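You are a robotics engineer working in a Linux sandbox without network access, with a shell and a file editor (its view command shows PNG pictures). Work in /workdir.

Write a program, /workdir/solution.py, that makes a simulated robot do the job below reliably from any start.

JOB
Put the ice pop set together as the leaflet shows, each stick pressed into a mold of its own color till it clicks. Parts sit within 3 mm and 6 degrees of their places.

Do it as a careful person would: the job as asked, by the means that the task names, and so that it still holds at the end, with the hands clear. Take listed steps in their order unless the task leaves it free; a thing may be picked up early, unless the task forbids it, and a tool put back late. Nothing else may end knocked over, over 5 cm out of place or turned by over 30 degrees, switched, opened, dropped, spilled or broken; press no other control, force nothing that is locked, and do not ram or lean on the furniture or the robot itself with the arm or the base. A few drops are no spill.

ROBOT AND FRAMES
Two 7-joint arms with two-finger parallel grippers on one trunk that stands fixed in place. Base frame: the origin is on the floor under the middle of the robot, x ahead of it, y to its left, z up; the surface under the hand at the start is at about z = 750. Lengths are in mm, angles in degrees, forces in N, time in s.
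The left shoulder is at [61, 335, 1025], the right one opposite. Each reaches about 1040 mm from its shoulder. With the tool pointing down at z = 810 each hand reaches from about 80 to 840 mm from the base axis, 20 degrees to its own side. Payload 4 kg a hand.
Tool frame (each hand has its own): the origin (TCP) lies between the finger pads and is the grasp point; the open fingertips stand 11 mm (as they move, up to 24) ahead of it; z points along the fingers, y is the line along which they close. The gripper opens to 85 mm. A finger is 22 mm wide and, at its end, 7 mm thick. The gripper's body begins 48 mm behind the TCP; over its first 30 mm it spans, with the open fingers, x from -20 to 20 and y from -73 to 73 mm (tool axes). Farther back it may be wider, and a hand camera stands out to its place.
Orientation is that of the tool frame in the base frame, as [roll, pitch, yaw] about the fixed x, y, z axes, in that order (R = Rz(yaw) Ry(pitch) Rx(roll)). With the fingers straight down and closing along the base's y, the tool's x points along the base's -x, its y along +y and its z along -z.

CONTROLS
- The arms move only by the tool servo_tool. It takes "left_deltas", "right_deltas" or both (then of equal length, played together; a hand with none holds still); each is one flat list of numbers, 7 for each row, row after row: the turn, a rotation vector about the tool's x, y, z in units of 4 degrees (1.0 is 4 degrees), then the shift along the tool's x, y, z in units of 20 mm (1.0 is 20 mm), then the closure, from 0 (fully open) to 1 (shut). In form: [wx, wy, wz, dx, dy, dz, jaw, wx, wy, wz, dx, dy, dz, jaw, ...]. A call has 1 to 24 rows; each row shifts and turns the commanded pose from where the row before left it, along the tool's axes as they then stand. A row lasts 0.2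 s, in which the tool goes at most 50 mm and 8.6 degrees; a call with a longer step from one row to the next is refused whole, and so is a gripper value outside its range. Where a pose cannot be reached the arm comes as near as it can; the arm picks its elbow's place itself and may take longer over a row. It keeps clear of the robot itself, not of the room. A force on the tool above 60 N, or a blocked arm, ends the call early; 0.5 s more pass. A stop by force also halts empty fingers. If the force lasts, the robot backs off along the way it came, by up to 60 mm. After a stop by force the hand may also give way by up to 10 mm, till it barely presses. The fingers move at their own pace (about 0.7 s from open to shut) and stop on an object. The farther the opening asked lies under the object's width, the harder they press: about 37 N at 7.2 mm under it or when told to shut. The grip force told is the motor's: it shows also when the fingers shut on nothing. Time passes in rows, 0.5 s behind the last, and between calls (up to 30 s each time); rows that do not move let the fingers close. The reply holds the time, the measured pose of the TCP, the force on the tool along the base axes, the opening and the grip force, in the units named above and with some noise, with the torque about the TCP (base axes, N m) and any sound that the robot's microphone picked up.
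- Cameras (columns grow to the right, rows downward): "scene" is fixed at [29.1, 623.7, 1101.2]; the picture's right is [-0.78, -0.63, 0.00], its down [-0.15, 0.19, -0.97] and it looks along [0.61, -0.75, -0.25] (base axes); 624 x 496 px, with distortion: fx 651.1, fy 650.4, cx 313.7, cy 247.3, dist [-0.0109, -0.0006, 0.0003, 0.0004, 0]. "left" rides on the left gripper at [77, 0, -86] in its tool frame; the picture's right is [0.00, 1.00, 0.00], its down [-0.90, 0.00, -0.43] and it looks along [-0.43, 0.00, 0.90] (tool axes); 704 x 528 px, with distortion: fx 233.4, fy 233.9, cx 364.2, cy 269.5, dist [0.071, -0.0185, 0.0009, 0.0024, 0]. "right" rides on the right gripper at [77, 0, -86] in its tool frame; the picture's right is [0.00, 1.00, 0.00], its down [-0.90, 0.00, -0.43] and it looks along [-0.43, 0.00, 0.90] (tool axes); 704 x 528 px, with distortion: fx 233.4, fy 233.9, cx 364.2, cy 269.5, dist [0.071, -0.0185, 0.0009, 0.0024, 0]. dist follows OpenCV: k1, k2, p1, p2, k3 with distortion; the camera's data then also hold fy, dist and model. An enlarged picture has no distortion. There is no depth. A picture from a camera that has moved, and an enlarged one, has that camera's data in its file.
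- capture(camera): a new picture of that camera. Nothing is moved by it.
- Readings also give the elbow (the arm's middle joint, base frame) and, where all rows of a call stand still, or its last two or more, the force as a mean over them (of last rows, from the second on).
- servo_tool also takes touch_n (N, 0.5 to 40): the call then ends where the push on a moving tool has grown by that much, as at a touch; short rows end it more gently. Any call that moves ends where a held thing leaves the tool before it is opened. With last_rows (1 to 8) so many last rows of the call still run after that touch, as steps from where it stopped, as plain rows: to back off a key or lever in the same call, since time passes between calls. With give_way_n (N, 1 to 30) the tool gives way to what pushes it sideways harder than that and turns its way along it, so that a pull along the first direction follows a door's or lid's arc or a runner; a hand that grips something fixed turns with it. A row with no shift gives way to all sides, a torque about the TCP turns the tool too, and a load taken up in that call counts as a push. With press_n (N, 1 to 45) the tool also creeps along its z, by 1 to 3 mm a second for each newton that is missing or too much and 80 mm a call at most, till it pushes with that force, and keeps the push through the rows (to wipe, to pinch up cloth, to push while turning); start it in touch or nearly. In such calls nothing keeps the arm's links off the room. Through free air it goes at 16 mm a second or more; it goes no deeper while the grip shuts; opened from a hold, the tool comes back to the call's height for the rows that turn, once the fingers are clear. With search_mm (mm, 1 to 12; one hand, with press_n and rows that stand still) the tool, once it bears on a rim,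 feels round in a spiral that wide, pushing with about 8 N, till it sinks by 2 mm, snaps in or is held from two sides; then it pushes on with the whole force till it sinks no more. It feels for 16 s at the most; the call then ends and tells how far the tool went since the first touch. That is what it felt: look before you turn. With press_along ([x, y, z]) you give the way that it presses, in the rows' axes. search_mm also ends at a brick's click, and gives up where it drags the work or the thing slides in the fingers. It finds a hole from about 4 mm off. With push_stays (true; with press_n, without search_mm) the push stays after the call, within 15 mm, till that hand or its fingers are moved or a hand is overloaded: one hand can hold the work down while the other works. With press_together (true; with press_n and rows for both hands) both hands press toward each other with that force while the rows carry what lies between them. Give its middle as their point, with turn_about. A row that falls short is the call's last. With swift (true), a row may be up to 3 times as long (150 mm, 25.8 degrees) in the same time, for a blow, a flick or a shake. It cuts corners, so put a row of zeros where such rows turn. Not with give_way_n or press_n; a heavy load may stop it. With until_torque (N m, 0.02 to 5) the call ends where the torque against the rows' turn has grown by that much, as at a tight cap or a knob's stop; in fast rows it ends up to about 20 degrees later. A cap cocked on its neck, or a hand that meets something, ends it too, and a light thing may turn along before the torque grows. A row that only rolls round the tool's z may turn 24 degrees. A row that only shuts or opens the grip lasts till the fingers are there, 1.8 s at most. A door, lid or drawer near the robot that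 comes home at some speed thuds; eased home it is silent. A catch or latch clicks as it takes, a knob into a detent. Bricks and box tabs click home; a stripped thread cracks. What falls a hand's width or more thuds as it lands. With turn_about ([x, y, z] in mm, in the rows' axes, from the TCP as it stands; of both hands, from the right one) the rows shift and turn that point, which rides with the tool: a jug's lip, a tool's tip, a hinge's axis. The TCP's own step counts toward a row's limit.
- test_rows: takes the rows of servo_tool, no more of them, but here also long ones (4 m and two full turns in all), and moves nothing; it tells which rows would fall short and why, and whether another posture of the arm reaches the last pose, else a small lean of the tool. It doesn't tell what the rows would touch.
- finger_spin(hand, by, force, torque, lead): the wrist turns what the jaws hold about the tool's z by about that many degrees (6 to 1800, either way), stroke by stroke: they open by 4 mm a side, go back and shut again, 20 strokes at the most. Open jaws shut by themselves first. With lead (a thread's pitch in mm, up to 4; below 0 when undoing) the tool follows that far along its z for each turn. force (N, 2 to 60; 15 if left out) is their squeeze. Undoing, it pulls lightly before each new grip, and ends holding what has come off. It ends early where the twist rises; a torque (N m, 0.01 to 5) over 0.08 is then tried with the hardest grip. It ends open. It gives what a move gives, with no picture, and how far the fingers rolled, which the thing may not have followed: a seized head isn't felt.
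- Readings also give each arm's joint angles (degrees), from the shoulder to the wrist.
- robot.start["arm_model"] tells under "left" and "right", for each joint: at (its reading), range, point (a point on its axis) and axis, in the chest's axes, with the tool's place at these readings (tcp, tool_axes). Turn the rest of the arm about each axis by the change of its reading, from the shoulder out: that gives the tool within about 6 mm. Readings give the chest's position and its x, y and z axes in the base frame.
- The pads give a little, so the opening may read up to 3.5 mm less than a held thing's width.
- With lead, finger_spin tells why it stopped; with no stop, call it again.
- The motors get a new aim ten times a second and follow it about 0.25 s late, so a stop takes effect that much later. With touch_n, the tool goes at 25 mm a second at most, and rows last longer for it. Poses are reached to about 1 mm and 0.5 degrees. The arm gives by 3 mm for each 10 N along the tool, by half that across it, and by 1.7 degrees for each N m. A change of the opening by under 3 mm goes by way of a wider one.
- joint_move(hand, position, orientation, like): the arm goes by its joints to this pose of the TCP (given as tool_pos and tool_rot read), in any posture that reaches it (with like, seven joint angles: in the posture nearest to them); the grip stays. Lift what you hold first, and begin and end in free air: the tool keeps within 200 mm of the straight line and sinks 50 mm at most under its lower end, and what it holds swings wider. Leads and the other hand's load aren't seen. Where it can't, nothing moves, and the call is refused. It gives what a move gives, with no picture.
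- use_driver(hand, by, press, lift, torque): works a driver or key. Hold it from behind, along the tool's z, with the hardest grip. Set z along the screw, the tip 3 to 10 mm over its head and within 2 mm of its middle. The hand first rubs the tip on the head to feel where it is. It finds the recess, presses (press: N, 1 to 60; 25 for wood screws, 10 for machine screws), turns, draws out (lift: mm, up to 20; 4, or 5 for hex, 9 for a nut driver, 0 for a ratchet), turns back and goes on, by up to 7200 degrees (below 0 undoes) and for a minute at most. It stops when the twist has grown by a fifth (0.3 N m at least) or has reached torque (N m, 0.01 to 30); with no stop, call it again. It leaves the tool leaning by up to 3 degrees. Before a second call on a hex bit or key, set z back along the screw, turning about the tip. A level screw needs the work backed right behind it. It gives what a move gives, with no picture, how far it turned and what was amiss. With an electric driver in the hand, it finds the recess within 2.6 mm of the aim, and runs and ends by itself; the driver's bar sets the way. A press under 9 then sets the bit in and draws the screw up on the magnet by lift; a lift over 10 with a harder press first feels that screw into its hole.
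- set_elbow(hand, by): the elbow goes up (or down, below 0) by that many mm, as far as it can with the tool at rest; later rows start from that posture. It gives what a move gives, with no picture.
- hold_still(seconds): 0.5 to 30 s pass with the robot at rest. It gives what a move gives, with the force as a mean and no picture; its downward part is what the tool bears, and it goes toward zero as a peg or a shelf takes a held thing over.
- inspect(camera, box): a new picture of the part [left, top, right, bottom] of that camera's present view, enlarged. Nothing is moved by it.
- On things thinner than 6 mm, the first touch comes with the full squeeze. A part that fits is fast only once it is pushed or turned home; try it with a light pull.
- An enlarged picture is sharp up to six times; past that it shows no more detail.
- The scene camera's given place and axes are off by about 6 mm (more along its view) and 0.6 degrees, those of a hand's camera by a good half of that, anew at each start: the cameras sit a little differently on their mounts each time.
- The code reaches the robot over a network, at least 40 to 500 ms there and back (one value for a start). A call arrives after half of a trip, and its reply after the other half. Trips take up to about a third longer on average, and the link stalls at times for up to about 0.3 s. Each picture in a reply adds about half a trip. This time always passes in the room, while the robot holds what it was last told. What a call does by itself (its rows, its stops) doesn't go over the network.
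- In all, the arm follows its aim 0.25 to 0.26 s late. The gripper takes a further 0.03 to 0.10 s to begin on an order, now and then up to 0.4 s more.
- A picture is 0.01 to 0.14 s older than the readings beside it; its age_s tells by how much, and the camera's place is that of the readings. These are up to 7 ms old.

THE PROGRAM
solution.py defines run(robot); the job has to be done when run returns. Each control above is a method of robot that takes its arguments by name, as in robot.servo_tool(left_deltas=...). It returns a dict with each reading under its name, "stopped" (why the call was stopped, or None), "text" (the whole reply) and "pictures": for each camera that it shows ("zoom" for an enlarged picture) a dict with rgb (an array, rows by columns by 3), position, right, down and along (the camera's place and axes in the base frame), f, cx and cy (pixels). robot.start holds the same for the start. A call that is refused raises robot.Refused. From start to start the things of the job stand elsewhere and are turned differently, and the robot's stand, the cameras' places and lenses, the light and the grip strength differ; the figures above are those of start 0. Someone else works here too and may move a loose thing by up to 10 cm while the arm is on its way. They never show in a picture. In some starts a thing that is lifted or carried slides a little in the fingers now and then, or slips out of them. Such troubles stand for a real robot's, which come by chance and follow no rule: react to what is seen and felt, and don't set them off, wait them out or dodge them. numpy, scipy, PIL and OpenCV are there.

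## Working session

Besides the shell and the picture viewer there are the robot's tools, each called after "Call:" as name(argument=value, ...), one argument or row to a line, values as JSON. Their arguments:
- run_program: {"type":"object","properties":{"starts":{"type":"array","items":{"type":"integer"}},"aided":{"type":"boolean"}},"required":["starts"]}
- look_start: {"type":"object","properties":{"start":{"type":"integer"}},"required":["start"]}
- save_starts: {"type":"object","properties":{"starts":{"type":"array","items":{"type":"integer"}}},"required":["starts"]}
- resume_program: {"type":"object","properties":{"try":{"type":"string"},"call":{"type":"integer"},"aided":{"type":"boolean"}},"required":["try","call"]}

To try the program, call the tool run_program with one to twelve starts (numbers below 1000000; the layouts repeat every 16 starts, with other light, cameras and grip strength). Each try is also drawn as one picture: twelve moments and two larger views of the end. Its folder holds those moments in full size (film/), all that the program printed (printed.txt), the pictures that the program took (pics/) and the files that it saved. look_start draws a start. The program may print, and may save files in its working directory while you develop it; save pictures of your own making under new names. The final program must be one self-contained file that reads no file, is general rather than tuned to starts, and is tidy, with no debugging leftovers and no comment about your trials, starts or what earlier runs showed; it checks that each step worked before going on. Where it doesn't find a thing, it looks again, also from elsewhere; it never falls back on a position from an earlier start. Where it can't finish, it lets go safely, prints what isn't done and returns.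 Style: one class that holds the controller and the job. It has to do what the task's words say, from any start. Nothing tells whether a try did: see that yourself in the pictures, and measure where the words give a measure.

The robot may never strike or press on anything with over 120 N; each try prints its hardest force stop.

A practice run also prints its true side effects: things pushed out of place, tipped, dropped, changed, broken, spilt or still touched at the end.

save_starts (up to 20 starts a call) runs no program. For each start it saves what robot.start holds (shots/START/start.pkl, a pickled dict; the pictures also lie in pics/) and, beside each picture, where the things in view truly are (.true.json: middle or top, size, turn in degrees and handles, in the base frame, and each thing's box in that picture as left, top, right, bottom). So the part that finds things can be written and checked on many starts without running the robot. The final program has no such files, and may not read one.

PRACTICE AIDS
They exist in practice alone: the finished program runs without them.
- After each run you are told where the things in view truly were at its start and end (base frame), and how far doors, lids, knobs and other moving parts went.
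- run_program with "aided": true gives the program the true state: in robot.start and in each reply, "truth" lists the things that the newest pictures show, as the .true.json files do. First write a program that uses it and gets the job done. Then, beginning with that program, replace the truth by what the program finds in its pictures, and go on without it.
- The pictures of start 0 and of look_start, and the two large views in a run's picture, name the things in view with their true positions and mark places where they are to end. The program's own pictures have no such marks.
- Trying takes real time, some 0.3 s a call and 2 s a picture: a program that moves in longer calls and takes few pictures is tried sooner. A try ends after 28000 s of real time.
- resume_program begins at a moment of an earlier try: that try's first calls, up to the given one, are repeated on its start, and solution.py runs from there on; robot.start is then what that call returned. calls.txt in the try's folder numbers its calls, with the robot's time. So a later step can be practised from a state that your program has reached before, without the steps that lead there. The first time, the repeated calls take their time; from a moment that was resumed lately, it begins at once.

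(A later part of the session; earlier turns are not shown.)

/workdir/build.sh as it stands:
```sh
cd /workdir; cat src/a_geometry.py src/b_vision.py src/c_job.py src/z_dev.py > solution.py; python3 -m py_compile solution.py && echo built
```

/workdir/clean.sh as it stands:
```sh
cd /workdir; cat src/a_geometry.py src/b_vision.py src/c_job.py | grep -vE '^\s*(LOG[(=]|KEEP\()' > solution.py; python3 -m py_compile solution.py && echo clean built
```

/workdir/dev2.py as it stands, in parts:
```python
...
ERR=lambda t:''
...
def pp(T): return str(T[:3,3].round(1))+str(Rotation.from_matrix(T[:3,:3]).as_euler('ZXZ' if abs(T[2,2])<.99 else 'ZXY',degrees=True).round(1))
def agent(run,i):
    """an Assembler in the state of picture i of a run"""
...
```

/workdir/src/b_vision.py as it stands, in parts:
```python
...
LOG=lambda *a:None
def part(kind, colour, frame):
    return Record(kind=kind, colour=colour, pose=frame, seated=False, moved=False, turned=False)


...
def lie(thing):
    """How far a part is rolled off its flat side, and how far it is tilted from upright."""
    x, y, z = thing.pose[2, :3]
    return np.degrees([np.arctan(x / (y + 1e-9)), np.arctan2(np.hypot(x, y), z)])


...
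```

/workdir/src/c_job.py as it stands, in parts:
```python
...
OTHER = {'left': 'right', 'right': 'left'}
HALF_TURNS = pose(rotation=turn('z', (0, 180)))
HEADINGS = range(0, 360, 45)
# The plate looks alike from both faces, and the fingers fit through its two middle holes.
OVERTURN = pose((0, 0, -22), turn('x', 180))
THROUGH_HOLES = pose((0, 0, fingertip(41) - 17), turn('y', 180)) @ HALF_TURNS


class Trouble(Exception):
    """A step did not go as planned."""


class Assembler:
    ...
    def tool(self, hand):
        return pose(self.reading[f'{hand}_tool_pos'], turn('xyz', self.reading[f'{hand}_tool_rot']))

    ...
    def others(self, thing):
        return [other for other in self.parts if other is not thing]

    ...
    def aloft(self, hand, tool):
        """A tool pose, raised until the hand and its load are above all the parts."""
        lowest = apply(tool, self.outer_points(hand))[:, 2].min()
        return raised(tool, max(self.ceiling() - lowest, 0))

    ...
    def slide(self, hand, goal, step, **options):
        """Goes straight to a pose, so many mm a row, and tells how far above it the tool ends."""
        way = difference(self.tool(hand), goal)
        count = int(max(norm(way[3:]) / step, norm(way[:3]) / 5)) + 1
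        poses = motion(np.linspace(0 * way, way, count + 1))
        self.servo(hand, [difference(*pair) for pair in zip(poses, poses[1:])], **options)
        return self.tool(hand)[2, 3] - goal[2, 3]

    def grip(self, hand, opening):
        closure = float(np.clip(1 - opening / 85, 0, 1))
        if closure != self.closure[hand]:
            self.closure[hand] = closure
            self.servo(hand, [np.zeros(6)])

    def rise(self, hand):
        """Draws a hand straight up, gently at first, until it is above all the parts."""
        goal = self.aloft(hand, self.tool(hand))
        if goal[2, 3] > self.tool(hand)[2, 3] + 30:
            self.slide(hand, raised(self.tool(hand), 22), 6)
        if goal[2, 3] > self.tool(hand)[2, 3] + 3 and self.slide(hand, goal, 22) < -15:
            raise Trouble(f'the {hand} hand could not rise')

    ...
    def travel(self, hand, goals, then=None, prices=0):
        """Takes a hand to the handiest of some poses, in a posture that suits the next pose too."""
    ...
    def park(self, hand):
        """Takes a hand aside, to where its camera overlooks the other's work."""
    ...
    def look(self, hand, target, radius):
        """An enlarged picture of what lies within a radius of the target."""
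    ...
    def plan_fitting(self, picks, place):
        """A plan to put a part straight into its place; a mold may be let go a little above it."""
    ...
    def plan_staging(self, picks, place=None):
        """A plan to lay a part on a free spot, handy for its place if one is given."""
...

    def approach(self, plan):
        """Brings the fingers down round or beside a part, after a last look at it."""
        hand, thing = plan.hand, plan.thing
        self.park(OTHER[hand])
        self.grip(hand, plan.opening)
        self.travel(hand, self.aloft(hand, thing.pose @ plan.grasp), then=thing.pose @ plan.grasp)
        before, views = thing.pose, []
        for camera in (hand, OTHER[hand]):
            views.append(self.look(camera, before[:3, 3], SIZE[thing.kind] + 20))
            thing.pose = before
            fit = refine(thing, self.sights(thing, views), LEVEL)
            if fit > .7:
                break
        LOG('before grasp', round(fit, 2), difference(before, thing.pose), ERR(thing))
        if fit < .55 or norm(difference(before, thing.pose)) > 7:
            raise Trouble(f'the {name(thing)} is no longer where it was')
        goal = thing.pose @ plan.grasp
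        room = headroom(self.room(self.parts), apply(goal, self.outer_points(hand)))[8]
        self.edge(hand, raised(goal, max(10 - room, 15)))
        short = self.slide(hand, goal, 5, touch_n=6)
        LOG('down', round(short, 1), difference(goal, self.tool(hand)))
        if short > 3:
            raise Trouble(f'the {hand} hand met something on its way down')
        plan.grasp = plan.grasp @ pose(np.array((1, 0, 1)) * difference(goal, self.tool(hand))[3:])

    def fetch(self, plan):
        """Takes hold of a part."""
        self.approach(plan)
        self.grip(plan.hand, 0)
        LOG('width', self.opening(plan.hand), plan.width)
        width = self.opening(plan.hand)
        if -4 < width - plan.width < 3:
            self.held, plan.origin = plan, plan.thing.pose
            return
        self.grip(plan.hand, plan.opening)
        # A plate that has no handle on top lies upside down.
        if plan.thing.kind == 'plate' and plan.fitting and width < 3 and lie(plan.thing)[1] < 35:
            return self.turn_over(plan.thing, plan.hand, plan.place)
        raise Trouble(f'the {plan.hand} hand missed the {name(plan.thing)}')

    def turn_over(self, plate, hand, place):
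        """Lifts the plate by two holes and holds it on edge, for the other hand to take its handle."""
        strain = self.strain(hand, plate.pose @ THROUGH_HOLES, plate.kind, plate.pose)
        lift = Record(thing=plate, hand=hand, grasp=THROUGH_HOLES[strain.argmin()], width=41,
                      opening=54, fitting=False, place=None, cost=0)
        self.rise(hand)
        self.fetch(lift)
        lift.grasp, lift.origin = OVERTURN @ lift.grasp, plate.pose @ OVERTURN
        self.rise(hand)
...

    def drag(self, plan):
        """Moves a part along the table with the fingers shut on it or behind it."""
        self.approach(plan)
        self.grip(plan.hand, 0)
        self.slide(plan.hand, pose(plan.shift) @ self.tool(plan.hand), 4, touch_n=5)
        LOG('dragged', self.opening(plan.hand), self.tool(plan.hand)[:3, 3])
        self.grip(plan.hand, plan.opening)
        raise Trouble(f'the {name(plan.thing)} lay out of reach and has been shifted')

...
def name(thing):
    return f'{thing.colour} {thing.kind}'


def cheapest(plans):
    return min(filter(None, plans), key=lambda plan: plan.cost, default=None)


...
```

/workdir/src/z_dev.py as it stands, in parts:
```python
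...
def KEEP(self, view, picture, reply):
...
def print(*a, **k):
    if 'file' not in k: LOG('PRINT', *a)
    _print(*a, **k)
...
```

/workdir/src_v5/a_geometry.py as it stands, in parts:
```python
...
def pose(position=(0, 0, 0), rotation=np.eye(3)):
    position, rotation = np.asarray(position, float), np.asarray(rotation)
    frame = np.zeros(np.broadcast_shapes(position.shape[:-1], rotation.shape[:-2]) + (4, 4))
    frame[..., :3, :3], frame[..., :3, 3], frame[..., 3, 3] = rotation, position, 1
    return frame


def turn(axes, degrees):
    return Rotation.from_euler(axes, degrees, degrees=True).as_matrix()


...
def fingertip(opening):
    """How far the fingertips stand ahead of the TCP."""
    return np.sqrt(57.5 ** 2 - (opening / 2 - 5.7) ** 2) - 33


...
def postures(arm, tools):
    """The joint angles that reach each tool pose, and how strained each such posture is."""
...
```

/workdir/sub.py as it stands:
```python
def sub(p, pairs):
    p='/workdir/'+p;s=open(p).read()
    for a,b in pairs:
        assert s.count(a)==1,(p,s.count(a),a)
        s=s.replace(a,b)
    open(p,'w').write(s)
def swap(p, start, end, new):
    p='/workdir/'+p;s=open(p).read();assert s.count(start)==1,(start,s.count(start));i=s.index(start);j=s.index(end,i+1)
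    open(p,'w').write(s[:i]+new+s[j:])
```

View /workdir/v/m.png

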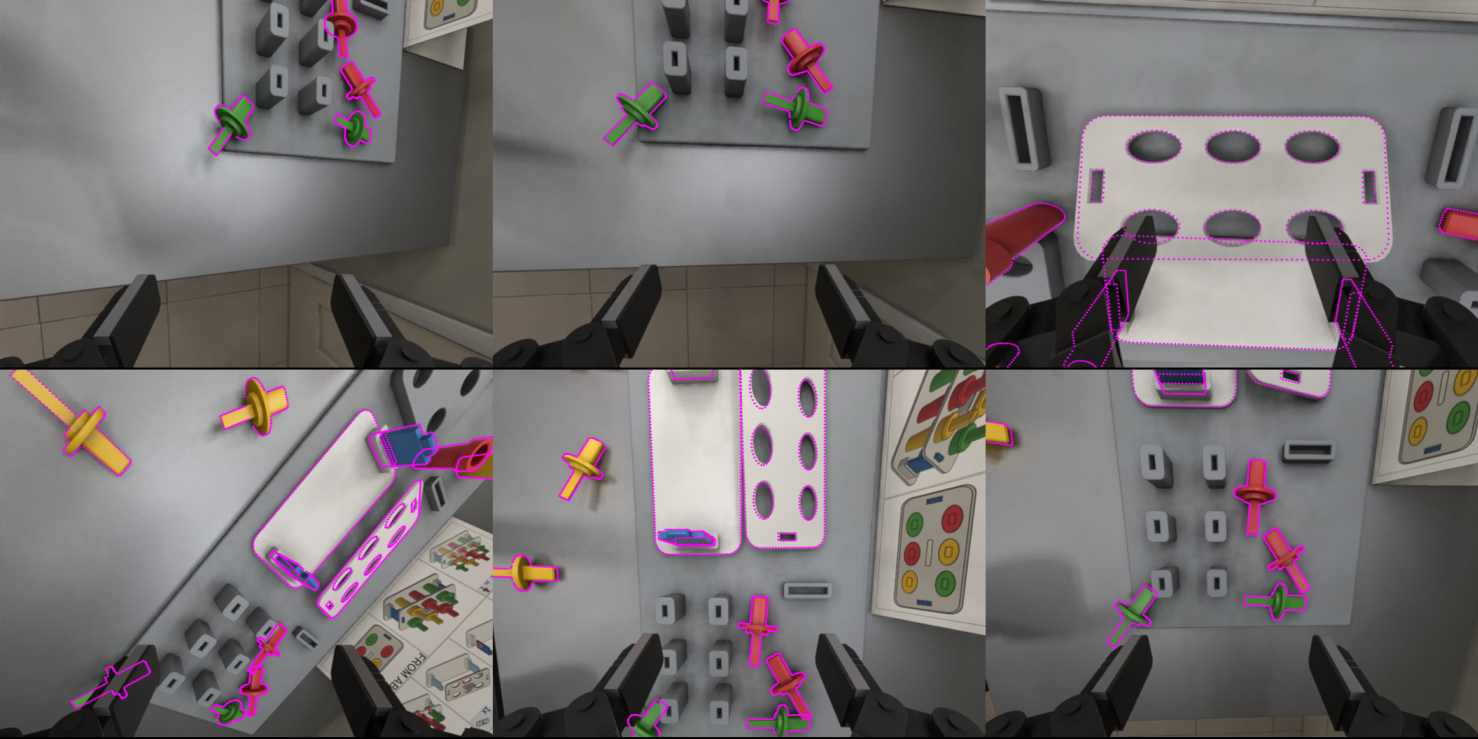

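```bash
cd /workdir && cp -r src src_v6 && cat > e.py <<'E'
from sub import *
sub('src/c_job.py',[
("""# The plate looks alike from both faces, and the fingers fit through its two middle holes.
OVERTURN = pose((0, 0, -22), turn('x', 180))
THROUGH_HOLES = pose((0, 0, fingertip(41) - 17), turn('y', 180)) @ HALF_TURNS
""","""# The plate looks alike from both faces, and the fingers fit through its two middle holes.
OVERTURN = pose((0, 0, -22), turn('x', 180))
THROUGH_HOLES = np.vstack([
    pose((0, 0, -11), turn('x', slant)) @ pose((0, 0, fingertip(41) - 6 - abs(slant) / 3), turn('y', 180))
    @ HALF_TURNS for slant in (0, -10, 10, -19, 19)])
"""),
('''    def approach(self, plan):
        """Brings the fingers down round or beside a part, after a last look at it."""
        hand, thing = plan.hand, plan.thing
        self.park(OTHER[hand])
        self.grip(hand, plan.opening)
        self.travel(hand, self.aloft(hand, thing.pose @ plan.grasp), then=thing.pose @ plan.grasp)
        before, views = thing.pose, []
''','''    def look_again(self, thing, hand):
        """Measures where a part lies just before a hand goes down to it."""
        before, views = thing.pose, []
'''),
("""            raise Trouble(f'the {name(thing)} is no longer where it was')
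        goal = thing.pose @ plan.grasp
""",'''            raise Trouble(f'the {name(thing)} is no longer where it was')

    def approach(self, plan, handover=False):
        """Brings the fingers down round or beside a part."""
        hand, thing = plan.hand, plan.thing
        if not handover:
            self.park(OTHER[hand])
        self.grip(hand, plan.opening)
        self.travel(hand, self.aloft(hand, thing.pose @ plan.grasp), then=thing.pose @ plan.grasp)
        if not handover:
            self.look_again(thing, hand)
        goal = thing.pose @ plan.grasp
'''),
('''    def fetch(self, plan):
        """Takes hold of a part."""
        self.approach(plan)
''','''    def fetch(self, plan, handover=False):
        """Takes hold of a part where it lies, or in a handover from the other hand."""
        self.approach(plan, handover)
'''),
("""        if plan.thing.kind == 'plate' and plan.fitting and width < 3 and lie(plan.thing)[1] < 35:
            return self.turn_over(plan.thing, plan.hand, plan.place)
""","""        if plan.thing.kind == 'plate' and plan.fitting and width < 3 and lie(plan.thing)[1] < 35:
            self.rise(plan.hand)
            return self.turn_over(plan.thing, plan.place)
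"""),
])
swap('src/c_job.py',"    def turn_over(","    def drag(self, plan)",'''    def turn_over(self, plate, place):
        """Lifts the plate by two holes and holds it on edge, for the other hand to take its handle."""
        lift = cheapest(Record(thing=plate, hand=hand, grasp=grasp, width=41, opening=51, fitting=False,
                               place=None, cost=strain + 40 * (1 + grasp[2, 2]))
                        for hand in SIDES for grasp, strain in zip(THROUGH_HOLES, self.strain(
                            hand, plate.pose @ THROUGH_HOLES, plate.kind, plate.pose)))
        LOG('LIFT', lift.hand, lift.cost, lift.grasp[:3, 2], plate.pose[:3, 2])
        self.fetch(lift)
        hand, lift.grasp, lift.origin = lift.hand, OVERTURN @ lift.grasp, plate.pose @ OVERTURN
        self.rise(hand)
        on_edge = pose(self.board[:3, 3] + (-60, 0, 205), turn('x', 90 * SIDES[hand]))
        self.travel(hand, on_edge @ HALF_TURNS @ lift.grasp)
        plate.pose = self.tool(hand) @ inv(lift.grasp)
        picks = [pick for pick in self.picks(plate, self.others(plate)) if pick.hand != hand]
        plan = place and self.plan_fitting(picks, place) or self.plan_staging(picks)
        LOG('TURN OVER', hand, plan and (plan.width, plan.cost, bool(plan.place), (plate.pose @ plan.grasp)[:3, 2]))
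        KEEP(self, *[self.look(OTHER[hand], plate.pose[:3, 3], 150)] * 0) if False else LOG('on edge', ERR(plate))
        if not plan:
            raise Trouble('the plate cannot be turned over')
        self.held = None
        try:
            self.fetch(plan, handover=True)
        except Trouble:
            self.rise(plan.hand)
            self.held = lift
            self.park(plan.hand)
            raise
        plan.origin = lift.origin @ OVERTURN
        self.grip(hand, lift.opening)
        self.slide(hand, self.tool(hand) @ pose((0, 0, -70)), 10)
        self.park(hand)

''')
sub('src/c_job.py',[("        KEEP(self, *[self.look(OTHER[hand], plate.pose[:3, 3], 150)] * 0) if False else LOG('on edge', ERR(plate))\n","")])
E
python3 e.py && cat > t28.py <<'E'
from dev2 import *
for run,i in (('024_start69',62),('024_start72',61),('024_start73',61),('024_start70',50)):
    a=agent(run,i);plate=[t for t in a.parts if t.kind=='plate'][0];print(pp(plate.pose),plate.pose[:3,2])
    place=[p for p in a.places if p.kind=='plate'][0];P=plate.pose
    for hand in SIDES:
        plate.pose=P
        st=a.strain(hand,plate.pose@THROUGH_HOLES,'plate',plate.pose);c=st+40*(1+THROUGH_HOLES[:,2,2])
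        g=OVERTURN@THROUGH_HOLES[c.argmin()]
        on_edge=pose(a.board[:3,3]+(-60,0,205),turn('x',90*SIDES[hand]))
        s2=postures(a.arms[hand],on_edge@HALF_TURNS@g)[1].min(1)
        plate.pose=on_edge
        picks=[p for p in a.picks(plate,a.others(plate)) if p.hand!=hand];plan=a.plan_fitting(picks,place)
        print(hand,c,s2,plan and (plan.width,round(plan.cost,1),(plate.pose@plan.grasp)[:3,2]))
E
python3 t28.py; sed -n '/FORCED DROP/,$p' runs/024_start70/log.txt | grep -E 'PLAN|PRINT|width|before grasp|TURN|check white plate|down|press|placed|in hand|base' | cut -c1-200 | tail -22
```

```text
[661.2  84.1 796.9][ 92.4  21.9 179.8] [0.4 0.  0.9]
left [inf inf inf inf inf inf inf inf 2.2 2.2] [0.3 0.6] (np.int64(56), np.float64(2.6), array([-0. ,  0.5, -0.9]))
right [inf inf inf inf inf inf inf inf inf inf] [0.4 0.4] (np.int64(56), np.float64(2.9), array([ 0. , -0.9, -0.5]))
[672.2  82.  796.1][ 90.7  20.9 179.8] [0.4 0.  0.9]
left [inf inf inf inf inf inf inf inf 2.2 2.2] [0.3 0.6] (np.int64(56), np.float64(2.6), array([-0. ,  0.5, -0.9]))
right [inf inf inf inf inf inf inf inf inf inf] [0.4 0.4] (np.int64(56), np.float64(2.9), array([ 0. , -0.9, -0.5]))
[706.  -69.4 795.6][ 90.3  21.6 179.2] [0.4 0.  0.9]
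left [inf inf inf inf inf inf inf inf inf inf] [0.4 0.4] (np.int64(56), np.float64(2.4), array([-0. ,  0.5, -0.9]))
right [inf inf inf inf inf inf inf inf inf inf] [0.4 0.4] (np.int64(56), np.float64(2.5), array([ 0. , -0.5, -0.9]))
[692.9 -69.2 797. ][-90.   17.1   0. ] [-0.3 -0.   1. ]
left [0.1 0.1 inf inf 0.7 0.7 inf inf 2.6 2.4] [0.4 0.4] (np.int64(56), np.float64(2.4), array([-0. ,  0.3, -1. ]))
right [0.  0.  0.6 0.6 0.7 0.7 inf inf 2.7 3.2] [0.4 0.4] (np.int64(56), np.float64(2.5), array([ 0. , -0.5, -0.9]))
1513 #199 TURN OVER left (np.int64(56), np.float64(3.324200288491771), True, array([-0. ,  0.7, -0.7]))
1520 #201 before grasp 0.23 [-0.  -0.6 -0.   0.2 -0.  -2.1] err [0.8 2.3 0.4] tilt 90/91
1526 #201 PRINT the white plate is no longer where it was; looking again
1544 #203 in hand 0.5 [ 0.  0. -0.  0. -0.  0.] err [-0.1  1.  -0.7] tilt 163/163
1614 #215 check white plate False 0.5 err [ 0.3 -0.1 -0.7] tilt 163/164
1614 #215 check white plate False 0.95 err [-6.3  1.4 -5.9] tilt 17/163
1614 #215 PLAN white plate [693.7 -69.6 798.1] right 10 24 1.4 [ 0.3  0.  -1. ] [586.2 -67.2 852. ] True 1613.8
1623 #216 before grasp 0.95 [-0.   0.2  0.4  0.1 -0.5  0.1] err [-6.8  1.4 -5.9] tilt 17/163
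1627 #216 down 0.1 [-0.3  0.4 -0.1 -0.6 -0.2 -0. ]
1629 #216 width 0.0 10
1636 #217 before grasp 0.96 [-0.   0.  -0.1 -0.9  0.1 -0. ] at [693.4 -68.7 798.1]
1640 #217 down 0.1 [ 0.3 -0.1 -0.4  0.3  0.7  0.1]
1641 #217 width 40.3 41
1652 #217 TURN OVER right (np.int64(56), np.float64(3.18938059381615), True, array([-0. , -0.7, -0.7]))
1659 #219 before grasp 0.66 [-0.1 -0.3  0.  -0.1 -0.   1.5] err [ 0.4  0.3 -0.1] tilt 90/89
1665 #219 down 0.8 [ 0.2 -0.2  0.1 -0.9  0.3 -0.3]
1666 #219 width 56.1 56
1681 #221 in hand 0.94 [-0.2  1.1 -0.3 -0.8 -0.   0. ] err [-0.3 -0.1 -0.6] tilt 1/1
1681 #221 base 0.95 [ 0.   0.  -0.1  0.9 -0.7 -0. ] err [-1.  -0.5  0. ] tilt 0/0
1686 #221 press 0.2 [ 1.1 -0.4  0.2] [0.8, -0.2, 4.2] False
1690 #223 placed 0.95 [-0.8 -0.4  0.1 -0.8  0.2 -0.2] err [-0.7 -1.  -0.2] tilt 0/0
1696 #223 PRINT Not done: yellow mold, red mold, red mold, green mold, green mold, yellow mold, red stick, yellow stick, green stick, green stick, red stick, yellow stick
```

```bash
cd /workdir && cat > e.py <<'E'
from sub import *
swap('src/c_job.py',"THROUGH_HOLES = np.vstack","\n\nclass Trouble","""THROUGH_HOLES = np.vstack([pose((0, 0, -11), turn('yx', (lean, slant)))
                           @ pose((0, 0, fingertip(41) - 6 - abs(slant) / 3 - abs(lean) / 6))
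                           @ pose(rotation=turn('y', 180)) @ HALF_TURNS
                           for slant, lean in product((0, -10, 10, -19, 19), (0, -12, 12, -24, 24))])
""")
E
python3 e.py && sed -i 's/print(hand,c,s2/print(hand,c.min().round(1),THROUGH_HOLES[c.argmin()][:3,2].round(2).tolist(),s2/' t28.py && python3 t28.py
```

```text
[661.2  84.1 796.9][ 92.4  21.9 179.8] [0.4 0.  0.9]
left 1.6 [0.21, 0.17, -0.96] [0.8 0.5] (np.int64(56), np.float64(2.6), array([-0. ,  0.5, -0.9]))
right 5.5 [-0.41, 0.3, -0.86] [0.7 1.5] (np.int64(56), np.float64(2.9), array([ 0. , -0.9, -0.5]))
[672.2  82.  796.1][ 90.7  20.9 179.8] [0.4 0.  0.9]
left 1.8 [0.21, 0.17, -0.96] [0.8 0.5] (np.int64(56), np.float64(2.6), array([-0. ,  0.5, -0.9]))
right 5.5 [-0.41, 0.3, -0.86] [0.7 1.5] (np.int64(56), np.float64(2.9), array([ 0. , -0.9, -0.5]))
[706.  -69.4 795.6][ 90.3  21.6 179.2] [0.4 0.  0.9]
left inf [0.0, 0.0, -1.0] [0.4 0.4] (np.int64(56), np.float64(2.4), array([-0. ,  0.5, -0.9]))
right 3.0 [-0.21, 0.32, -0.92] [0.8 0.4] (np.int64(56), np.float64(2.5), array([ 0. , -0.5, -0.9]))
[692.9 -69.2 797. ][-90.   17.1   0. ] [-0.3 -0.   1. ]
left 0.1 [0.0, 0.0, -1.0] [0.4 0.4] (np.int64(56), np.float64(2.4), array([-0. ,  0.3, -1. ]))
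right 0.0 [0.0, 0.0, -1.0] [0.4 0.4] (np.int64(56), np.float64(2.5), array([ 0. , -0.5, -0.9]))
```

```bash
cd /workdir && sh build.sh
```

```text
built
```

Call:
run_program(
  starts=[69,70,72,73,75,76],
  aided=true,
)

```text
start 69: the program ran to its end; ended at 415 s after 204 calls; force stops 0; side effects: none; picture: runs/025_start69/film.png
truly, at the start (base frame, mm): blue stand leg middle [693.0, 255.0, 804.0], turned -90.0 degrees; blue stand leg middle [693.0, -95.0, 804.0], turned -90.0 degrees; white rack plate middle [698.0, 80.0, 776.0], turned -90.0 degrees; red ice pop mold middle [616.0, 255.0, 805.0], turned -96.0 degrees; yellow ice pop mold middle [455.0, 323.0, 805.0], turned -81.0 degrees; green ice pop mold middle [626.0, 473.0, 805.0], turned -105.0 degrees; green ice pop mold middle [497.0, 495.0, 805.0], turned 53.0 degrees; red ice pop mold middle [386.0, 253.0, 763.0], turned -104.0 degrees; yellow ice pop mold middle [703.0, 326.0, 805.0], turned 162.0 degrees; red ice pop stick middle [671.0, -235.0, 779.0], turned -148.0 degrees; yellow ice pop stick middle [373.0, 74.0, 767.0], turned 156.0 degrees; green ice pop stick middle [656.0, -293.0, 779.0], turned -97.0 degrees; green ice pop stick middle [448.0, -312.0, 779.0], turned 143.0 degrees; red ice pop stick middle [624.0, -152.0, 779.0], turned 175.0 degrees; yellow ice pop stick middle [263.0, -72.0, 767.0], turned -92.0 degrees; ice pop stand foot middle [538.0, 80.0, 775.0], turned -90.0 degrees
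truly, at the end (base frame, mm): blue stand leg middle [538.0, -28.0, 810.0], turned -90.0 degrees; blue stand leg middle [538.0, 188.0, 810.0], turned -90.0 degrees; white rack plate middle [538.0, 81.0, 852.0], turned 90.0 degrees; red ice pop mold middle [616.0, 255.0, 805.0], turned -96.0 degrees; yellow ice pop mold middle [455.0, 323.0, 805.0], turned -81.0 degrees; green ice pop mold middle [626.0, 473.0, 805.0], turned -105.0 degrees; green ice pop mold middle [497.0, 495.0, 805.0], turned 53.0 degrees; red ice pop mold middle [386.0, 253.0, 763.0], turned -104.0 degrees; yellow ice pop mold middle [703.0, 326.0, 805.0], turned 162.0 degrees; red ice pop stick middle [671.0, -235.0, 779.0], turned -148.0 degrees; yellow ice pop stick middle [373.0, 74.0, 767.0], turned 156.0 degrees; green ice pop stick middle [656.0, -293.0, 779.0], turned -97.0 degrees; green ice pop stick middle [448.0, -312.0, 779.0], turned 143.0 degrees; red ice pop stick middle [624.0, -152.0, 779.0], turned 175.0 degrees; yellow ice pop stick middle [263.0, -72.0, 767.0], turned -92.0 degrees
the white plate slipped out; looking again
Not done: yellow mold, red mold, red mold, green mold, green mold, yellow mold, red stick, yellow stick, green stick, green stick, red stick, yellow stick

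start 70: the program ran to its end; ended at 510 s after 231 calls; force stops 0; side effects: none; picture: runs/025_start70/film.png
truly, at the start (base frame, mm): blue stand leg middle [743.0, 105.0, 804.0], turned -90.0 degrees; blue stand leg middle [743.0, -245.0, 804.0], turned -90.0 degrees; white rack plate middle [748.0, -70.0, 776.0], turned -90.0 degrees; red ice pop mold middle [678.0, 288.0, 805.0], turned 59.0 degrees; yellow ice pop mold middle [460.0, 180.0, 793.0], turned -102.0 degrees; green ice pop mold middle [715.0, 184.0, 805.0], turned 144.0 degrees; green ice pop mold middle [597.0, 344.0, 805.0], turned -31.0 degrees; red ice pop mold middle [804.0, 189.0, 805.0], turned 133.0 degrees; yellow ice pop mold middle [511.0, 97.0, 805.0], turned -125.0 degrees; red ice pop stick middle [547.0, -458.0, 779.0], turned 67.0 degrees; yellow ice pop stick middle [455.0, -100.0, 767.0], turned -39.0 degrees; green ice pop stick middle [740.0, -396.0, 779.0], turned 124.0 degrees; green ice pop stick middle [387.0, -358.0, 767.0], turned 94.0 degrees; red ice pop stick middle [513.0, -302.0, 779.0], turned -95.0 degrees; yellow ice pop stick middle [735.0, -288.0, 779.0], turned -127.0 degrees; ice pop stand foot middle [588.0, -70.0, 775.0], turned -90.0 degrees
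truly, at the end (base frame, mm): blue stand leg middle [588.0, -178.0, 810.0], turned -90.0 degrees; blue stand leg middle [588.0, 38.0, 810.0], turned -90.0 degrees; white rack plate middle [588.0, -69.0, 852.0], turned 90.0 degrees; red ice pop mold middle [678.0, 288.0, 805.0], turned 59.0 degrees; yellow ice pop mold middle [460.0, 180.0, 793.0], turned -102.0 degrees; green ice pop mold middle [715.0, 184.0, 805.0], turned 144.0 degrees; green ice pop mold middle [597.0, 344.0, 805.0], turned -31.0 degrees; red ice pop mold middle [804.0, 189.0, 805.0], turned 133.0 degrees; yellow ice pop mold middle [511.0, 97.0, 805.0], turned -125.0 degrees; red ice pop stick middle [547.0, -458.0, 779.0], turned 67.0 degrees; yellow ice pop stick middle [455.0, -100.0, 767.0], turned -39.0 degrees; green ice pop stick middle [740.0, -396.0, 779.0], turned 124.0 degrees; green ice pop stick middle [387.0, -358.0, 767.0], turned 94.0 degrees; red ice pop stick middle [513.0, -302.0, 779.0], turned -95.0 degrees; yellow ice pop stick middle [735.0, -288.0, 779.0], turned -127.0 degrees; tray divider middle [438.0, 691.0, 788.0], turned -90.0 degrees
the white plate slipped out; looking again
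Not done: yellow mold, red mold, red mold, green mold, green mold, yellow mold, red stick, yellow stick, green stick, green stick, red stick, yellow stick

start 72: the program ran to its end; ended at 421 s after 191 calls; force stops 0; side effects: none; picture: runs/025_start72/film.png
truly, at the start (base frame, mm): blue stand leg middle [693.0, 255.0, 804.0], turned -90.0 degrees; blue stand leg middle [693.0, -95.0, 804.0], turned -90.0 degrees; white rack plate middle [698.0, 80.0, 776.0], turned -90.0 degrees; red ice pop mold middle [647.0, 312.0, 805.0], turned -75.0 degrees; yellow ice pop mold middle [477.0, 545.0, 763.0], turned 174.0 degrees; green ice pop mold middle [430.0, 226.0, 793.0], turned 95.0 degrees; green ice pop mold middle [638.0, 384.0, 805.0], turned -45.0 degrees; red ice pop mold middle [421.0, 154.0, 793.0], turned -126.0 degrees; yellow ice pop mold middle [738.0, 334.0, 805.0], turned -6.0 degrees; red ice pop stick middle [660.0, -184.0, 779.0], turned 39.0 degrees; yellow ice pop stick middle [538.0, -214.0, 779.0], turned 12.0 degrees; green ice pop stick middle [457.0, -215.0, 779.0], turned 29.0 degrees; green ice pop stick middle [515.0, -305.0, 779.0], turned 84.0 degrees; red ice pop stick middle [576.0, -344.0, 779.0], turned -1.0 degrees; yellow ice pop stick middle [340.0, -156.0, 767.0], turned -64.0 degrees; ice pop stand foot middle [538.0, 80.0, 775.0], turned -90.0 degrees
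truly, at the end (base frame, mm): blue stand leg middle [538.0, -28.0, 810.0], turned -90.0 degrees; blue stand leg middle [538.0, 188.0, 810.0], turned -90.0 degrees; white rack plate middle [538.0, 80.0, 852.0], turned -90.0 degrees; red ice pop mold middle [647.0, 312.0, 805.0], turned -75.0 degrees; yellow ice pop mold middle [477.0, 545.0, 763.0], turned 174.0 degrees; green ice pop mold middle [430.0, 226.0, 793.0], turned 95.0 degrees; green ice pop mold middle [638.0, 384.0, 805.0], turned -45.0 degrees; red ice pop mold middle [421.0, 154.0, 793.0], turned -126.0 degrees; yellow ice pop mold middle [738.0, 334.0, 805.0], turned -6.0 degrees; red ice pop stick middle [660.0, -184.0, 779.0], turned 39.0 degrees; yellow ice pop stick middle [538.0, -214.0, 779.0], turned 12.0 degrees; green ice pop stick middle [457.0, -215.0, 779.0], turned 29.0 degrees; green ice pop stick middle [515.0, -305.0, 779.0], turned 84.0 degrees; red ice pop stick middle [576.0, -344.0, 778.0], turned -1.0 degrees; yellow ice pop stick middle [340.0, -156.0, 767.0], turned -64.0 degrees
the left hand met something on its way down; looking again
the white plate slipped out; looking again
Not done: yellow mold, red mold, red mold, green mold, green mold, yellow mold, red stick, yellow stick, green stick, green stick, red stick, yellow stick

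start 73: the program ran to its end; ended at 830 s after 337 calls; force stops 0; side effects: none; picture: runs/025_start73/film.png
truly, at the start (base frame, mm): blue stand leg middle [743.0, 105.0, 804.0], turned -90.0 degrees; blue stand leg middle [743.0, -245.0, 804.0], turned -90.0 degrees; white rack plate middle [748.0, -70.0, 776.0], turned -90.0 degrees; red ice pop mold middle [692.0, 296.0, 805.0], turned 104.0 degrees; yellow ice pop mold middle [531.0, 403.0, 763.0], turned 42.0 degrees; green ice pop mold middle [476.0, 244.0, 793.0], turned 117.0 degrees; green ice pop mold middle [717.0, 225.0, 805.0], turned 33.0 degrees; red ice pop mold middle [762.0, 151.0, 805.0], turned -103.0 degrees; yellow ice pop mold middle [623.0, 130.0, 805.0], turned -90.0 degrees; red ice pop stick middle [704.0, -410.0, 779.0], turned 127.0 degrees; yellow ice pop stick middle [679.0, -255.0, 779.0], turned -128.0 degrees; green ice pop stick middle [676.0, -327.0, 779.0], turned -163.0 degrees; green ice pop stick middle [505.0, -276.0, 780.0], turned -56.0 degrees; red ice pop stick middle [511.0, -415.0, 779.0], turned -32.0 degrees; yellow ice pop stick middle [579.0, -311.0, 795.0], turned -85.0 degrees; ice pop stand foot middle [588.0, -70.0, 775.0], turned -90.0 degrees
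truly, at the end (base frame, mm): blue stand leg middle [588.0, -178.0, 810.0], turned -90.0 degrees; blue stand leg middle [588.0, 38.0, 810.0], turned -90.0 degrees; white rack plate middle [587.0, -70.0, 852.0], turned 90.0 degrees; red ice pop mold middle [692.0, 296.0, 805.0], turned 104.0 degrees; yellow ice pop mold middle [531.0, 403.0, 763.0], turned 42.0 degrees; green ice pop mold middle [476.0, 244.0, 793.0], turned 117.0 degrees; green ice pop mold middle [717.0, 225.0, 805.0], turned 33.0 degrees; red ice pop mold middle [762.0, 151.0, 805.0], turned -103.0 degrees; yellow ice pop mold middle [623.0, 130.0, 805.0], turned -90.0 degrees; red ice pop stick middle [704.0, -410.0, 779.0], turned 127.0 degrees; yellow ice pop stick middle [680.0, -257.0, 779.0], turned -127.0 degrees; green ice pop stick middle [676.0, -327.0, 779.0], turned -163.0 degrees; green ice pop stick middle [505.0, -277.0, 780.0], turned -56.0 degrees; red ice pop stick middle [511.0, -415.0, 779.0], turned -32.0 degrees; yellow ice pop stick middle [579.0, -311.0, 795.0], turned -86.0 degrees; tray divider middle [438.0, 691.0, 788.0], turned -90.0 degrees
the blue leg slipped out; looking again
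the blue leg slipped out; looking again
the blue leg slipped out; looking again
the white plate slipped out; looking again
Not done: yellow mold, red mold, red mold, green mold, green mold, yellow mold, red stick, yellow stick, green stick, green stick, red stick, yellow stick

start 75: the program ran to its end; ended at 322 s after 157 calls; force stops 0; side effects: none; picture: runs/025_start75/film.png
truly, at the start (base frame, mm): blue stand leg middle [693.0, 255.0, 804.0], turned -90.0 degrees; blue stand leg middle [693.0, -95.0, 804.0], turned -90.0 degrees; white rack plate middle [698.0, 80.0, 776.0], turned -90.0 degrees; red ice pop mold middle [410.0, 428.0, 793.0], turned -157.0 degrees; yellow ice pop mold middle [744.0, 329.0, 805.0], turned 132.0 degrees; green ice pop mold middle [555.0, 520.0, 793.0], turned -18.0 degrees; green ice pop mold middle [647.0, 419.0, 805.0], turned -28.0 degrees; red ice pop mold middle [367.0, 147.0, 763.0], turned 96.0 degrees; yellow ice pop mold middle [629.0, 306.0, 805.0], turned 70.0 degrees; red ice pop stick middle [564.0, -356.0, 767.0], turned 7.0 degrees; yellow ice pop stick middle [541.0, -214.0, 779.0], turned 171.0 degrees; green ice pop stick middle [496.0, -355.0, 770.0], turned 53.0 degrees; green ice pop stick middle [402.0, -209.0, 767.0], turned -170.0 degrees; red ice pop stick middle [486.0, -101.0, 812.0], turned 25.0 degrees; yellow ice pop stick middle [716.0, -240.0, 779.0], turned 108.0 degrees; ice pop stand foot middle [538.0, 80.0, 775.0], turned -90.0 degrees
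truly, at the end (base frame, mm): blue stand leg middle [538.0, -28.0, 810.0], turned -90.0 degrees; blue stand leg middle [538.0, 188.0, 810.0], turned -90.0 degrees; white rack plate middle [538.0, 81.0, 852.0], turned -90.0 degrees; red ice pop mold middle [410.0, 428.0, 793.0], turned -157.0 degrees; yellow ice pop mold middle [744.0, 329.0, 805.0], turned 132.0 degrees; green ice pop mold middle [555.0, 520.0, 793.0], turned -18.0 degrees; green ice pop mold middle [647.0, 419.0, 805.0], turned -28.0 degrees; red ice pop mold middle [367.0, 147.0, 763.0], turned 96.0 degrees; yellow ice pop mold middle [629.0, 306.0, 805.0], turned 70.0 degrees; red ice pop stick middle [564.0, -356.0, 767.0], turned 7.0 degrees; yellow ice pop stick middle [541.0, -214.0, 779.0], turned 171.0 degrees; green ice pop stick middle [496.0, -355.0, 770.0], turned 53.0 degrees; green ice pop stick middle [402.0, -209.0, 767.0], turned -170.0 degrees; red ice pop stick middle [486.0, -101.0, 812.0], turned 26.0 degrees; yellow ice pop stick middle [716.0, -240.0, 779.0], turned 108.0 degrees
the white plate slipped out; looking again
Not done: yellow mold, red mold, red mold, green mold, green mold, yellow mold, red stick, yellow stick, green stick, green stick, red stick, yellow stick

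start 76: the program ran to its end; ended at 324 s after 159 calls; force stops 0; side effects: none; picture: runs/025_start76/film.png
truly, at the start (base frame, mm): blue stand leg middle [693.0, 255.0, 804.0], turned -90.0 degrees; blue stand leg middle [693.0, -95.0, 804.0], turned -90.0 degrees; white rack plate middle [698.0, 80.0, 776.0], turned -90.0 degrees; red ice pop mold middle [736.0, 330.0, 805.0], turned 77.0 degrees; yellow ice pop mold middle [414.0, 236.0, 793.0], turned 131.0 degrees; green ice pop mold middle [395.0, 123.0, 763.0], turned 75.0 degrees; green ice pop mold middle [404.0, 426.0, 763.0], turned -144.0 degrees; red ice pop mold middle [510.0, 547.0, 763.0], turned 34.0 degrees; yellow ice pop mold middle [633.0, 434.0, 805.0], turned 91.0 degrees; red ice pop stick middle [656.0, -211.0, 779.0], turned -49.0 degrees; yellow ice pop stick middle [404.0, -86.0, 767.0], turned -4.0 degrees; green ice pop stick middle [440.0, -388.0, 767.0], turned -58.0 degrees; green ice pop stick middle [451.0, -326.0, 779.0], turned -101.0 degrees; red ice pop stick middle [330.0, -259.0, 767.0], turned 95.0 degrees; yellow ice pop stick middle [511.0, -215.0, 811.0], turned 9.0 degrees; ice pop stand foot middle [538.0, 80.0, 775.0], turned -90.0 degrees
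truly, at the end (base frame, mm): blue stand leg middle [538.0, -28.0, 810.0], turned 90.0 degrees; blue stand leg middle [538.0, 188.0, 810.0], turned -90.0 degrees; white rack plate middle [538.0, 80.0, 852.0], turned -90.0 degrees; red ice pop mold middle [736.0, 330.0, 805.0], turned 77.0 degrees; yellow ice pop mold middle [414.0, 236.0, 793.0], turned 131.0 degrees; green ice pop mold middle [395.0, 123.0, 763.0], turned 75.0 degrees; green ice pop mold middle [404.0, 426.0, 763.0], turned -144.0 degrees; red ice pop mold middle [510.0, 547.0, 763.0], turned 34.0 degrees; yellow ice pop mold middle [633.0, 434.0, 805.0], turned 91.0 degrees; red ice pop stick middle [656.0, -211.0, 779.0], turned -49.0 degrees; yellow ice pop stick middle [404.0, -86.0, 767.0], turned -4.0 degrees; green ice pop stick middle [440.0, -388.0, 767.0], turned -58.0 degrees; green ice pop stick middle [451.0, -326.0, 779.0], turned -101.0 degrees; red ice pop stick middle [330.0, -259.0, 767.0], turned 95.0 degrees; yellow ice pop stick middle [512.0, -215.0, 811.0], turned 9.0 degrees
the white plate slipped out; looking again
Not done: yellow mold, red mold, red mold, green mold, green mold, yellow mold, red stick, yellow stick, green stick, green stick, red stick, yellow stick
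```

```bash
cd /workdir; for s in 69 70 72 73 75 76; do echo == $s; grep -E 'PRINT|LIFT|TURN' runs/025_start$s/log.txt | cut -c1-170 | grep -v 'Not done'; sed -n '/FORCED DROP/,$p' runs/025_start$s/log.txt | grep -E 'PLAN|width|before grasp|check white plate|down|press|placed|in hand|base' | cut -c1-170 | tail -16; done
```

```text
== 69
218 #36 PRINT the white plate slipped out; looking again
348 #61 LIFT left 1.79 [ 0.2  0.2 -1. ] [0.3 0.  0.9]
370 #62 TURN OVER left (np.int64(56), np.float64(2.867767105329441), True, array([ 0. ,  0.5, -0.9]))
277 #48 check white plate False 0.27 at [680.3  84.6 797.4]
277 #48 check white plate False 0.25 at [488.8  57.9 826.2]
331 #60 check white plate False 0.94 at [677.   85.1 796.2]
331 #60 PLAN white plate [677.   85.1 796.2] left 56 70 1.8 [ 0.   0.5 -0.9] [537.5  80.3 852. ] True 331.2
339 #61 before grasp 0.85 [-0.   0.  -0.1  0.3  0.1  0. ] at [677.1  84.9 796.2]
342 #61 down 0.0 [ 0.1  0.1 -0.1  0.2  0.7  0. ]
344 #61 width 0.1 56
354 #62 before grasp 0.96 [-0.  -0.   0.   0.1  0.1  0. ] at [677.1  84.7 796.2]
359 #62 down 0.5 [-0.  -0.1 -0.1 -0.2  0.2 -0.5]
360 #62 width 40.1 41
381 #62 down 0.4 [ 0.1 -0.1 -0.   0.4  0.4 -0.2]
382 #62 width 56.1 56
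399 #64 in hand 0.96 [-0.5 -2.6  0.2  1.6 -0.1 -0.8] err [-0.3 -0.4 -0.5] tilt 3/3
399 #64 base 0.92 [ 0.  -0.  -0.   0.2 -0.2  0. ] err [-0.5 -0.1  0. ] tilt 0/0
404 #64 press 0.1 [0.6 0.7 0.1] [-1.2, -0.5, 2.4] False
407 #66 placed 0.89 [-0.3 -0.1  0.   0.  -0.8 -0.9] err [ 0.1 -0.9 -0.9] tilt 0/0
== 70
232 #36 PRINT the white plate slipped out; looking again
432 #73 LIFT right 3.03 [-0.2  0.3 -0.9] [ 0.4 -0.   0.9]
459 #74 TURN OVER right (np.int64(56), np.float64(3.332164838451832), True, array([ 0. , -0.5, -0.9]))
291 #48 check white plate False 0.29 at [633.3 -71.3 825.6]
345 #60 check white plate False 0.92 at [708.7 -71.5 796.1]
408 #72 check white plate False 0.85 at [708.6 -71.8 797.2]
408 #72 PLAN white plate [708.6 -71.8 797.2] left 56 70 2.3 [ 0.   0.7 -0.7] [587.2 -70.1 852. ] True 407.7
422 #73 before grasp 0.91 [-0.   0.1 -0.3 -0.2  0.3  0.1] at [709.  -71.6 797.2]
425 #73 down -0.4 [ 0.  -0.   0.1 -0.7  0.6  0.2]
427 #73 width 0.2 56
444 #74 before grasp 0.94 [-0.  -0.1  0.1 -0.5 -0.4 -0.2] at [708.6 -71.  797.1]
449 #74 down -0.4 [ 0.2 -0.1 -0.1  0.3 -0.5  0.4]
450 #74 width 39.1 41
469 #74 down -0.0 [ 0.   0.1  0.   0.2 -0.3 -0.1]
471 #74 width 56.1 56
491 #76 in hand 0.95 [-1.3  1.8  0.3  0.2 -0.2 -1. ] err [ 0.1 -0.4 -0.1] tilt 3/2
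491 #76 base 0.93 [-0.   0.  -0.  -0.2 -0.4  0. ] err [-0.3  0.4  0. ] tilt 1/0
496 #76 press -0.2 [ 0.3  0.2 -0.2] [-0.8, -0.5, 2.0] False
500 #78 placed 0.95 [ 0.4 -0.1 -0.1  0.6 -0.7 -0.3] err [-0.5 -0.3 -0.2] tilt 0/0
== 72
227 #36 PRINT the left hand met something on its way down; looking again
318 #49 PRINT the white plate slipped out; looking again
372 #61 check white plate False 0.28 at [533.8 348.4 795.1]
372 #61 check white plate False 0.62 err [-1.  -0.3  1. ] tilt 55/56
372 #61 PLAN white plate [592.   86.7 819. ] right 56 70 2.8 [ 0.   0.9 -0.5] [537.2  80.2 851.9] True 372.2
388 #62 before grasp 0.77 [ 0.  -0.1  0.1 -0.6  0.5  0.8] err [-0.1  0.3  1. ] tilt 55/56
391 #62 down -0.1 [ 0.   0.1 -0.   0.   0.1  0.1]
392 #62 width 56.4 56
404 #64 in hand 0.95 [ 0.7 -0.5  0.2 -0.3  0.2  2.5] err [-0.1 -0.  -0.6] tilt 0/1
404 #64 base 0.93 [-0.  -0.  -0.   0.2 -0.3  0. ] err [-0.5  0.  -0.1] tilt 0/0
408 #64 press -0.7 [ 0.3  0.2 -0.7] [1.1, -0.8, 3.5] False
412 #66 placed 0.97 [ 0.1 -0.2  0.   0.2  0.8 -0.4] err [-0.3 -0.1 -0.5] tilt 1/0
== 73
218 #31 PRINT the blue leg slipped out; looking again
305 #44 PRINT the blue leg slipped out; looking again
449 #60 PRINT the blue leg slipped out; looking again
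607 #78 PRINT the white plate slipped out; looking again
747 #103 LIFT right 3.03 [-0.2  0.3 -0.9] [0.4 0.  0.9]
772 #104 TURN OVER right (np.int64(56), np.float64(2.824203541418417), True, array([-0. , -0.5, -0.9]))
666 #90 check white plate False 0.22 at [584.6 200.5 791.6]
666 #90 check white plate False 0.23 at [655.9 -70.2 827.4]
725 #102 check white plate False 0.94 at [706.5 -69.3 796.7]
725 #102 PLAN white plate [706.5 -69.3 796.7] right 56 70 1.8 [ 0.   0.5 -0.9] [586.9 -69.2 852.4] True 724.9
736 #103 before grasp 0.87 [-0.  -0.   0.1  0.2 -0.  -0. ] at [706.5 -69.5 796.6]
740 #103 down 0.6 [ 0.   0.   0.2  0.9  0.1 -0.5]
742 #103 width 0.0 56
754 #104 before grasp 0.95 [-0.   0.1 -0.1 -0.2 -0.5 -0.2] at [706.  -69.3 796.6]
760 #104 down -0.9 [-0.2 -0.1  0.4 -0.5  0.1  0.9]
762 #104 width 39.2 41
785 #104 down -0.2 [ 0.4  0.1 -0.  -0.1 -0.4  0.3]
787 #104 width 55.9 56
809 #106 in hand 0.97 [-1.5  1.5  1.3 -1.  -0.6 -0. ] err [-0.1  0.5 -0.3] tilt 2/2
809 #106 base 0.93 [ 0.   0.   0.2 -0.1 -1.2  0. ] err [-1.5  0.8  0.4] tilt 1/0
814 #106 press -0.6 [ 0.8 -0.8 -0.6] [1.0, 0.7, 2.7] False
819 #108 placed 0.97 [ 0.1 -0.1 -0.  -0.6 -1.4 -0.3] err [0.2 0.2 0.1] tilt 0/0
== 75
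217 #36 PRINT the white plate slipped out; looking again
275 #48 check white plate False 0.29 at [534.3 348.5 795.9]
275 #48 check white plate False 0.73 err [-0.4  0.3  0.5] tilt 61/61
275 #48 PLAN white plate [587.6  80.3 819.5] right 56 70 3.5 [ 0.   0.9 -0.5] [538.8  80.4 850.8] True 274.6
289 #49 before grasp 0.79 [ 0.   0.  -0.  -0.3  0.1  0. ] err [-0.3  0.7  0.4] tilt 61/61
292 #49 down -0.2 [ 0.   0.3 -0.1  1.2  0.1  0.2]
294 #49 width 56.0 56
305 #51 in hand 0.95 [ 0.2 -0.5 -0.   0.7  0.1  1.9] err [ 0.5  0.7 -0.7] tilt 1/1
305 #51 base 0.9 [-0.  -0.   0.1  0.2  0.9  0. ] err [ 0.7  0.2 -1.2] tilt 1/0
310 #51 press 0.6 [-0.2  1.4  0.6] [-0.2, -1.3, 4.2] False
314 #53 placed 0.96 [ 0.5  0.1 -0.  -0.5 -0.6  0.8] err [ 1.2 -0.3 -0.4] tilt 0/0
== 76
221 #36 PRINT the white plate slipped out; looking again
282 #48 check white plate False 0.23 at [533.  348.6 792.8]
282 #48 check white plate False 0.83 err [-0.3  0.2  0.1] tilt 51/51
282 #48 PLAN white plate [597.7  80.2 816.1] right 56 70 2.3 [ 0.   0.9 -0.5] [537.   80.5 852. ] True 281.5
292 #50 before grasp 0.72 [-0.1 -0.   0.  -0.1  0.3  0.4] err [0.3 0.3 0.1] tilt 51/51
296 #50 down -1.0 [-0.2 -0.1 -0.  -0.   0.1  1. ]
297 #50 width 56.2 56
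308 #52 in hand 0.97 [ 0.3  0.3 -0.  -0.1  0.2  1.3] err [-0.   0.1  0.3] tilt 0/0
308 #52 base 0.95 [-0.   0.  -0.2  0.3  0.2  0. ] err [-0.1 -0.1 -0. ] tilt 1/0
312 #52 press -0.2 [ 1.1  0.4 -0.2] [-0.6, 0.7, 3.7] False
316 #54 placed 0.88 [-0.2  0.1 -0.  -0.   1.2 -0.1] err [ 0.4  0.1 -0.1] tilt 0/0
```

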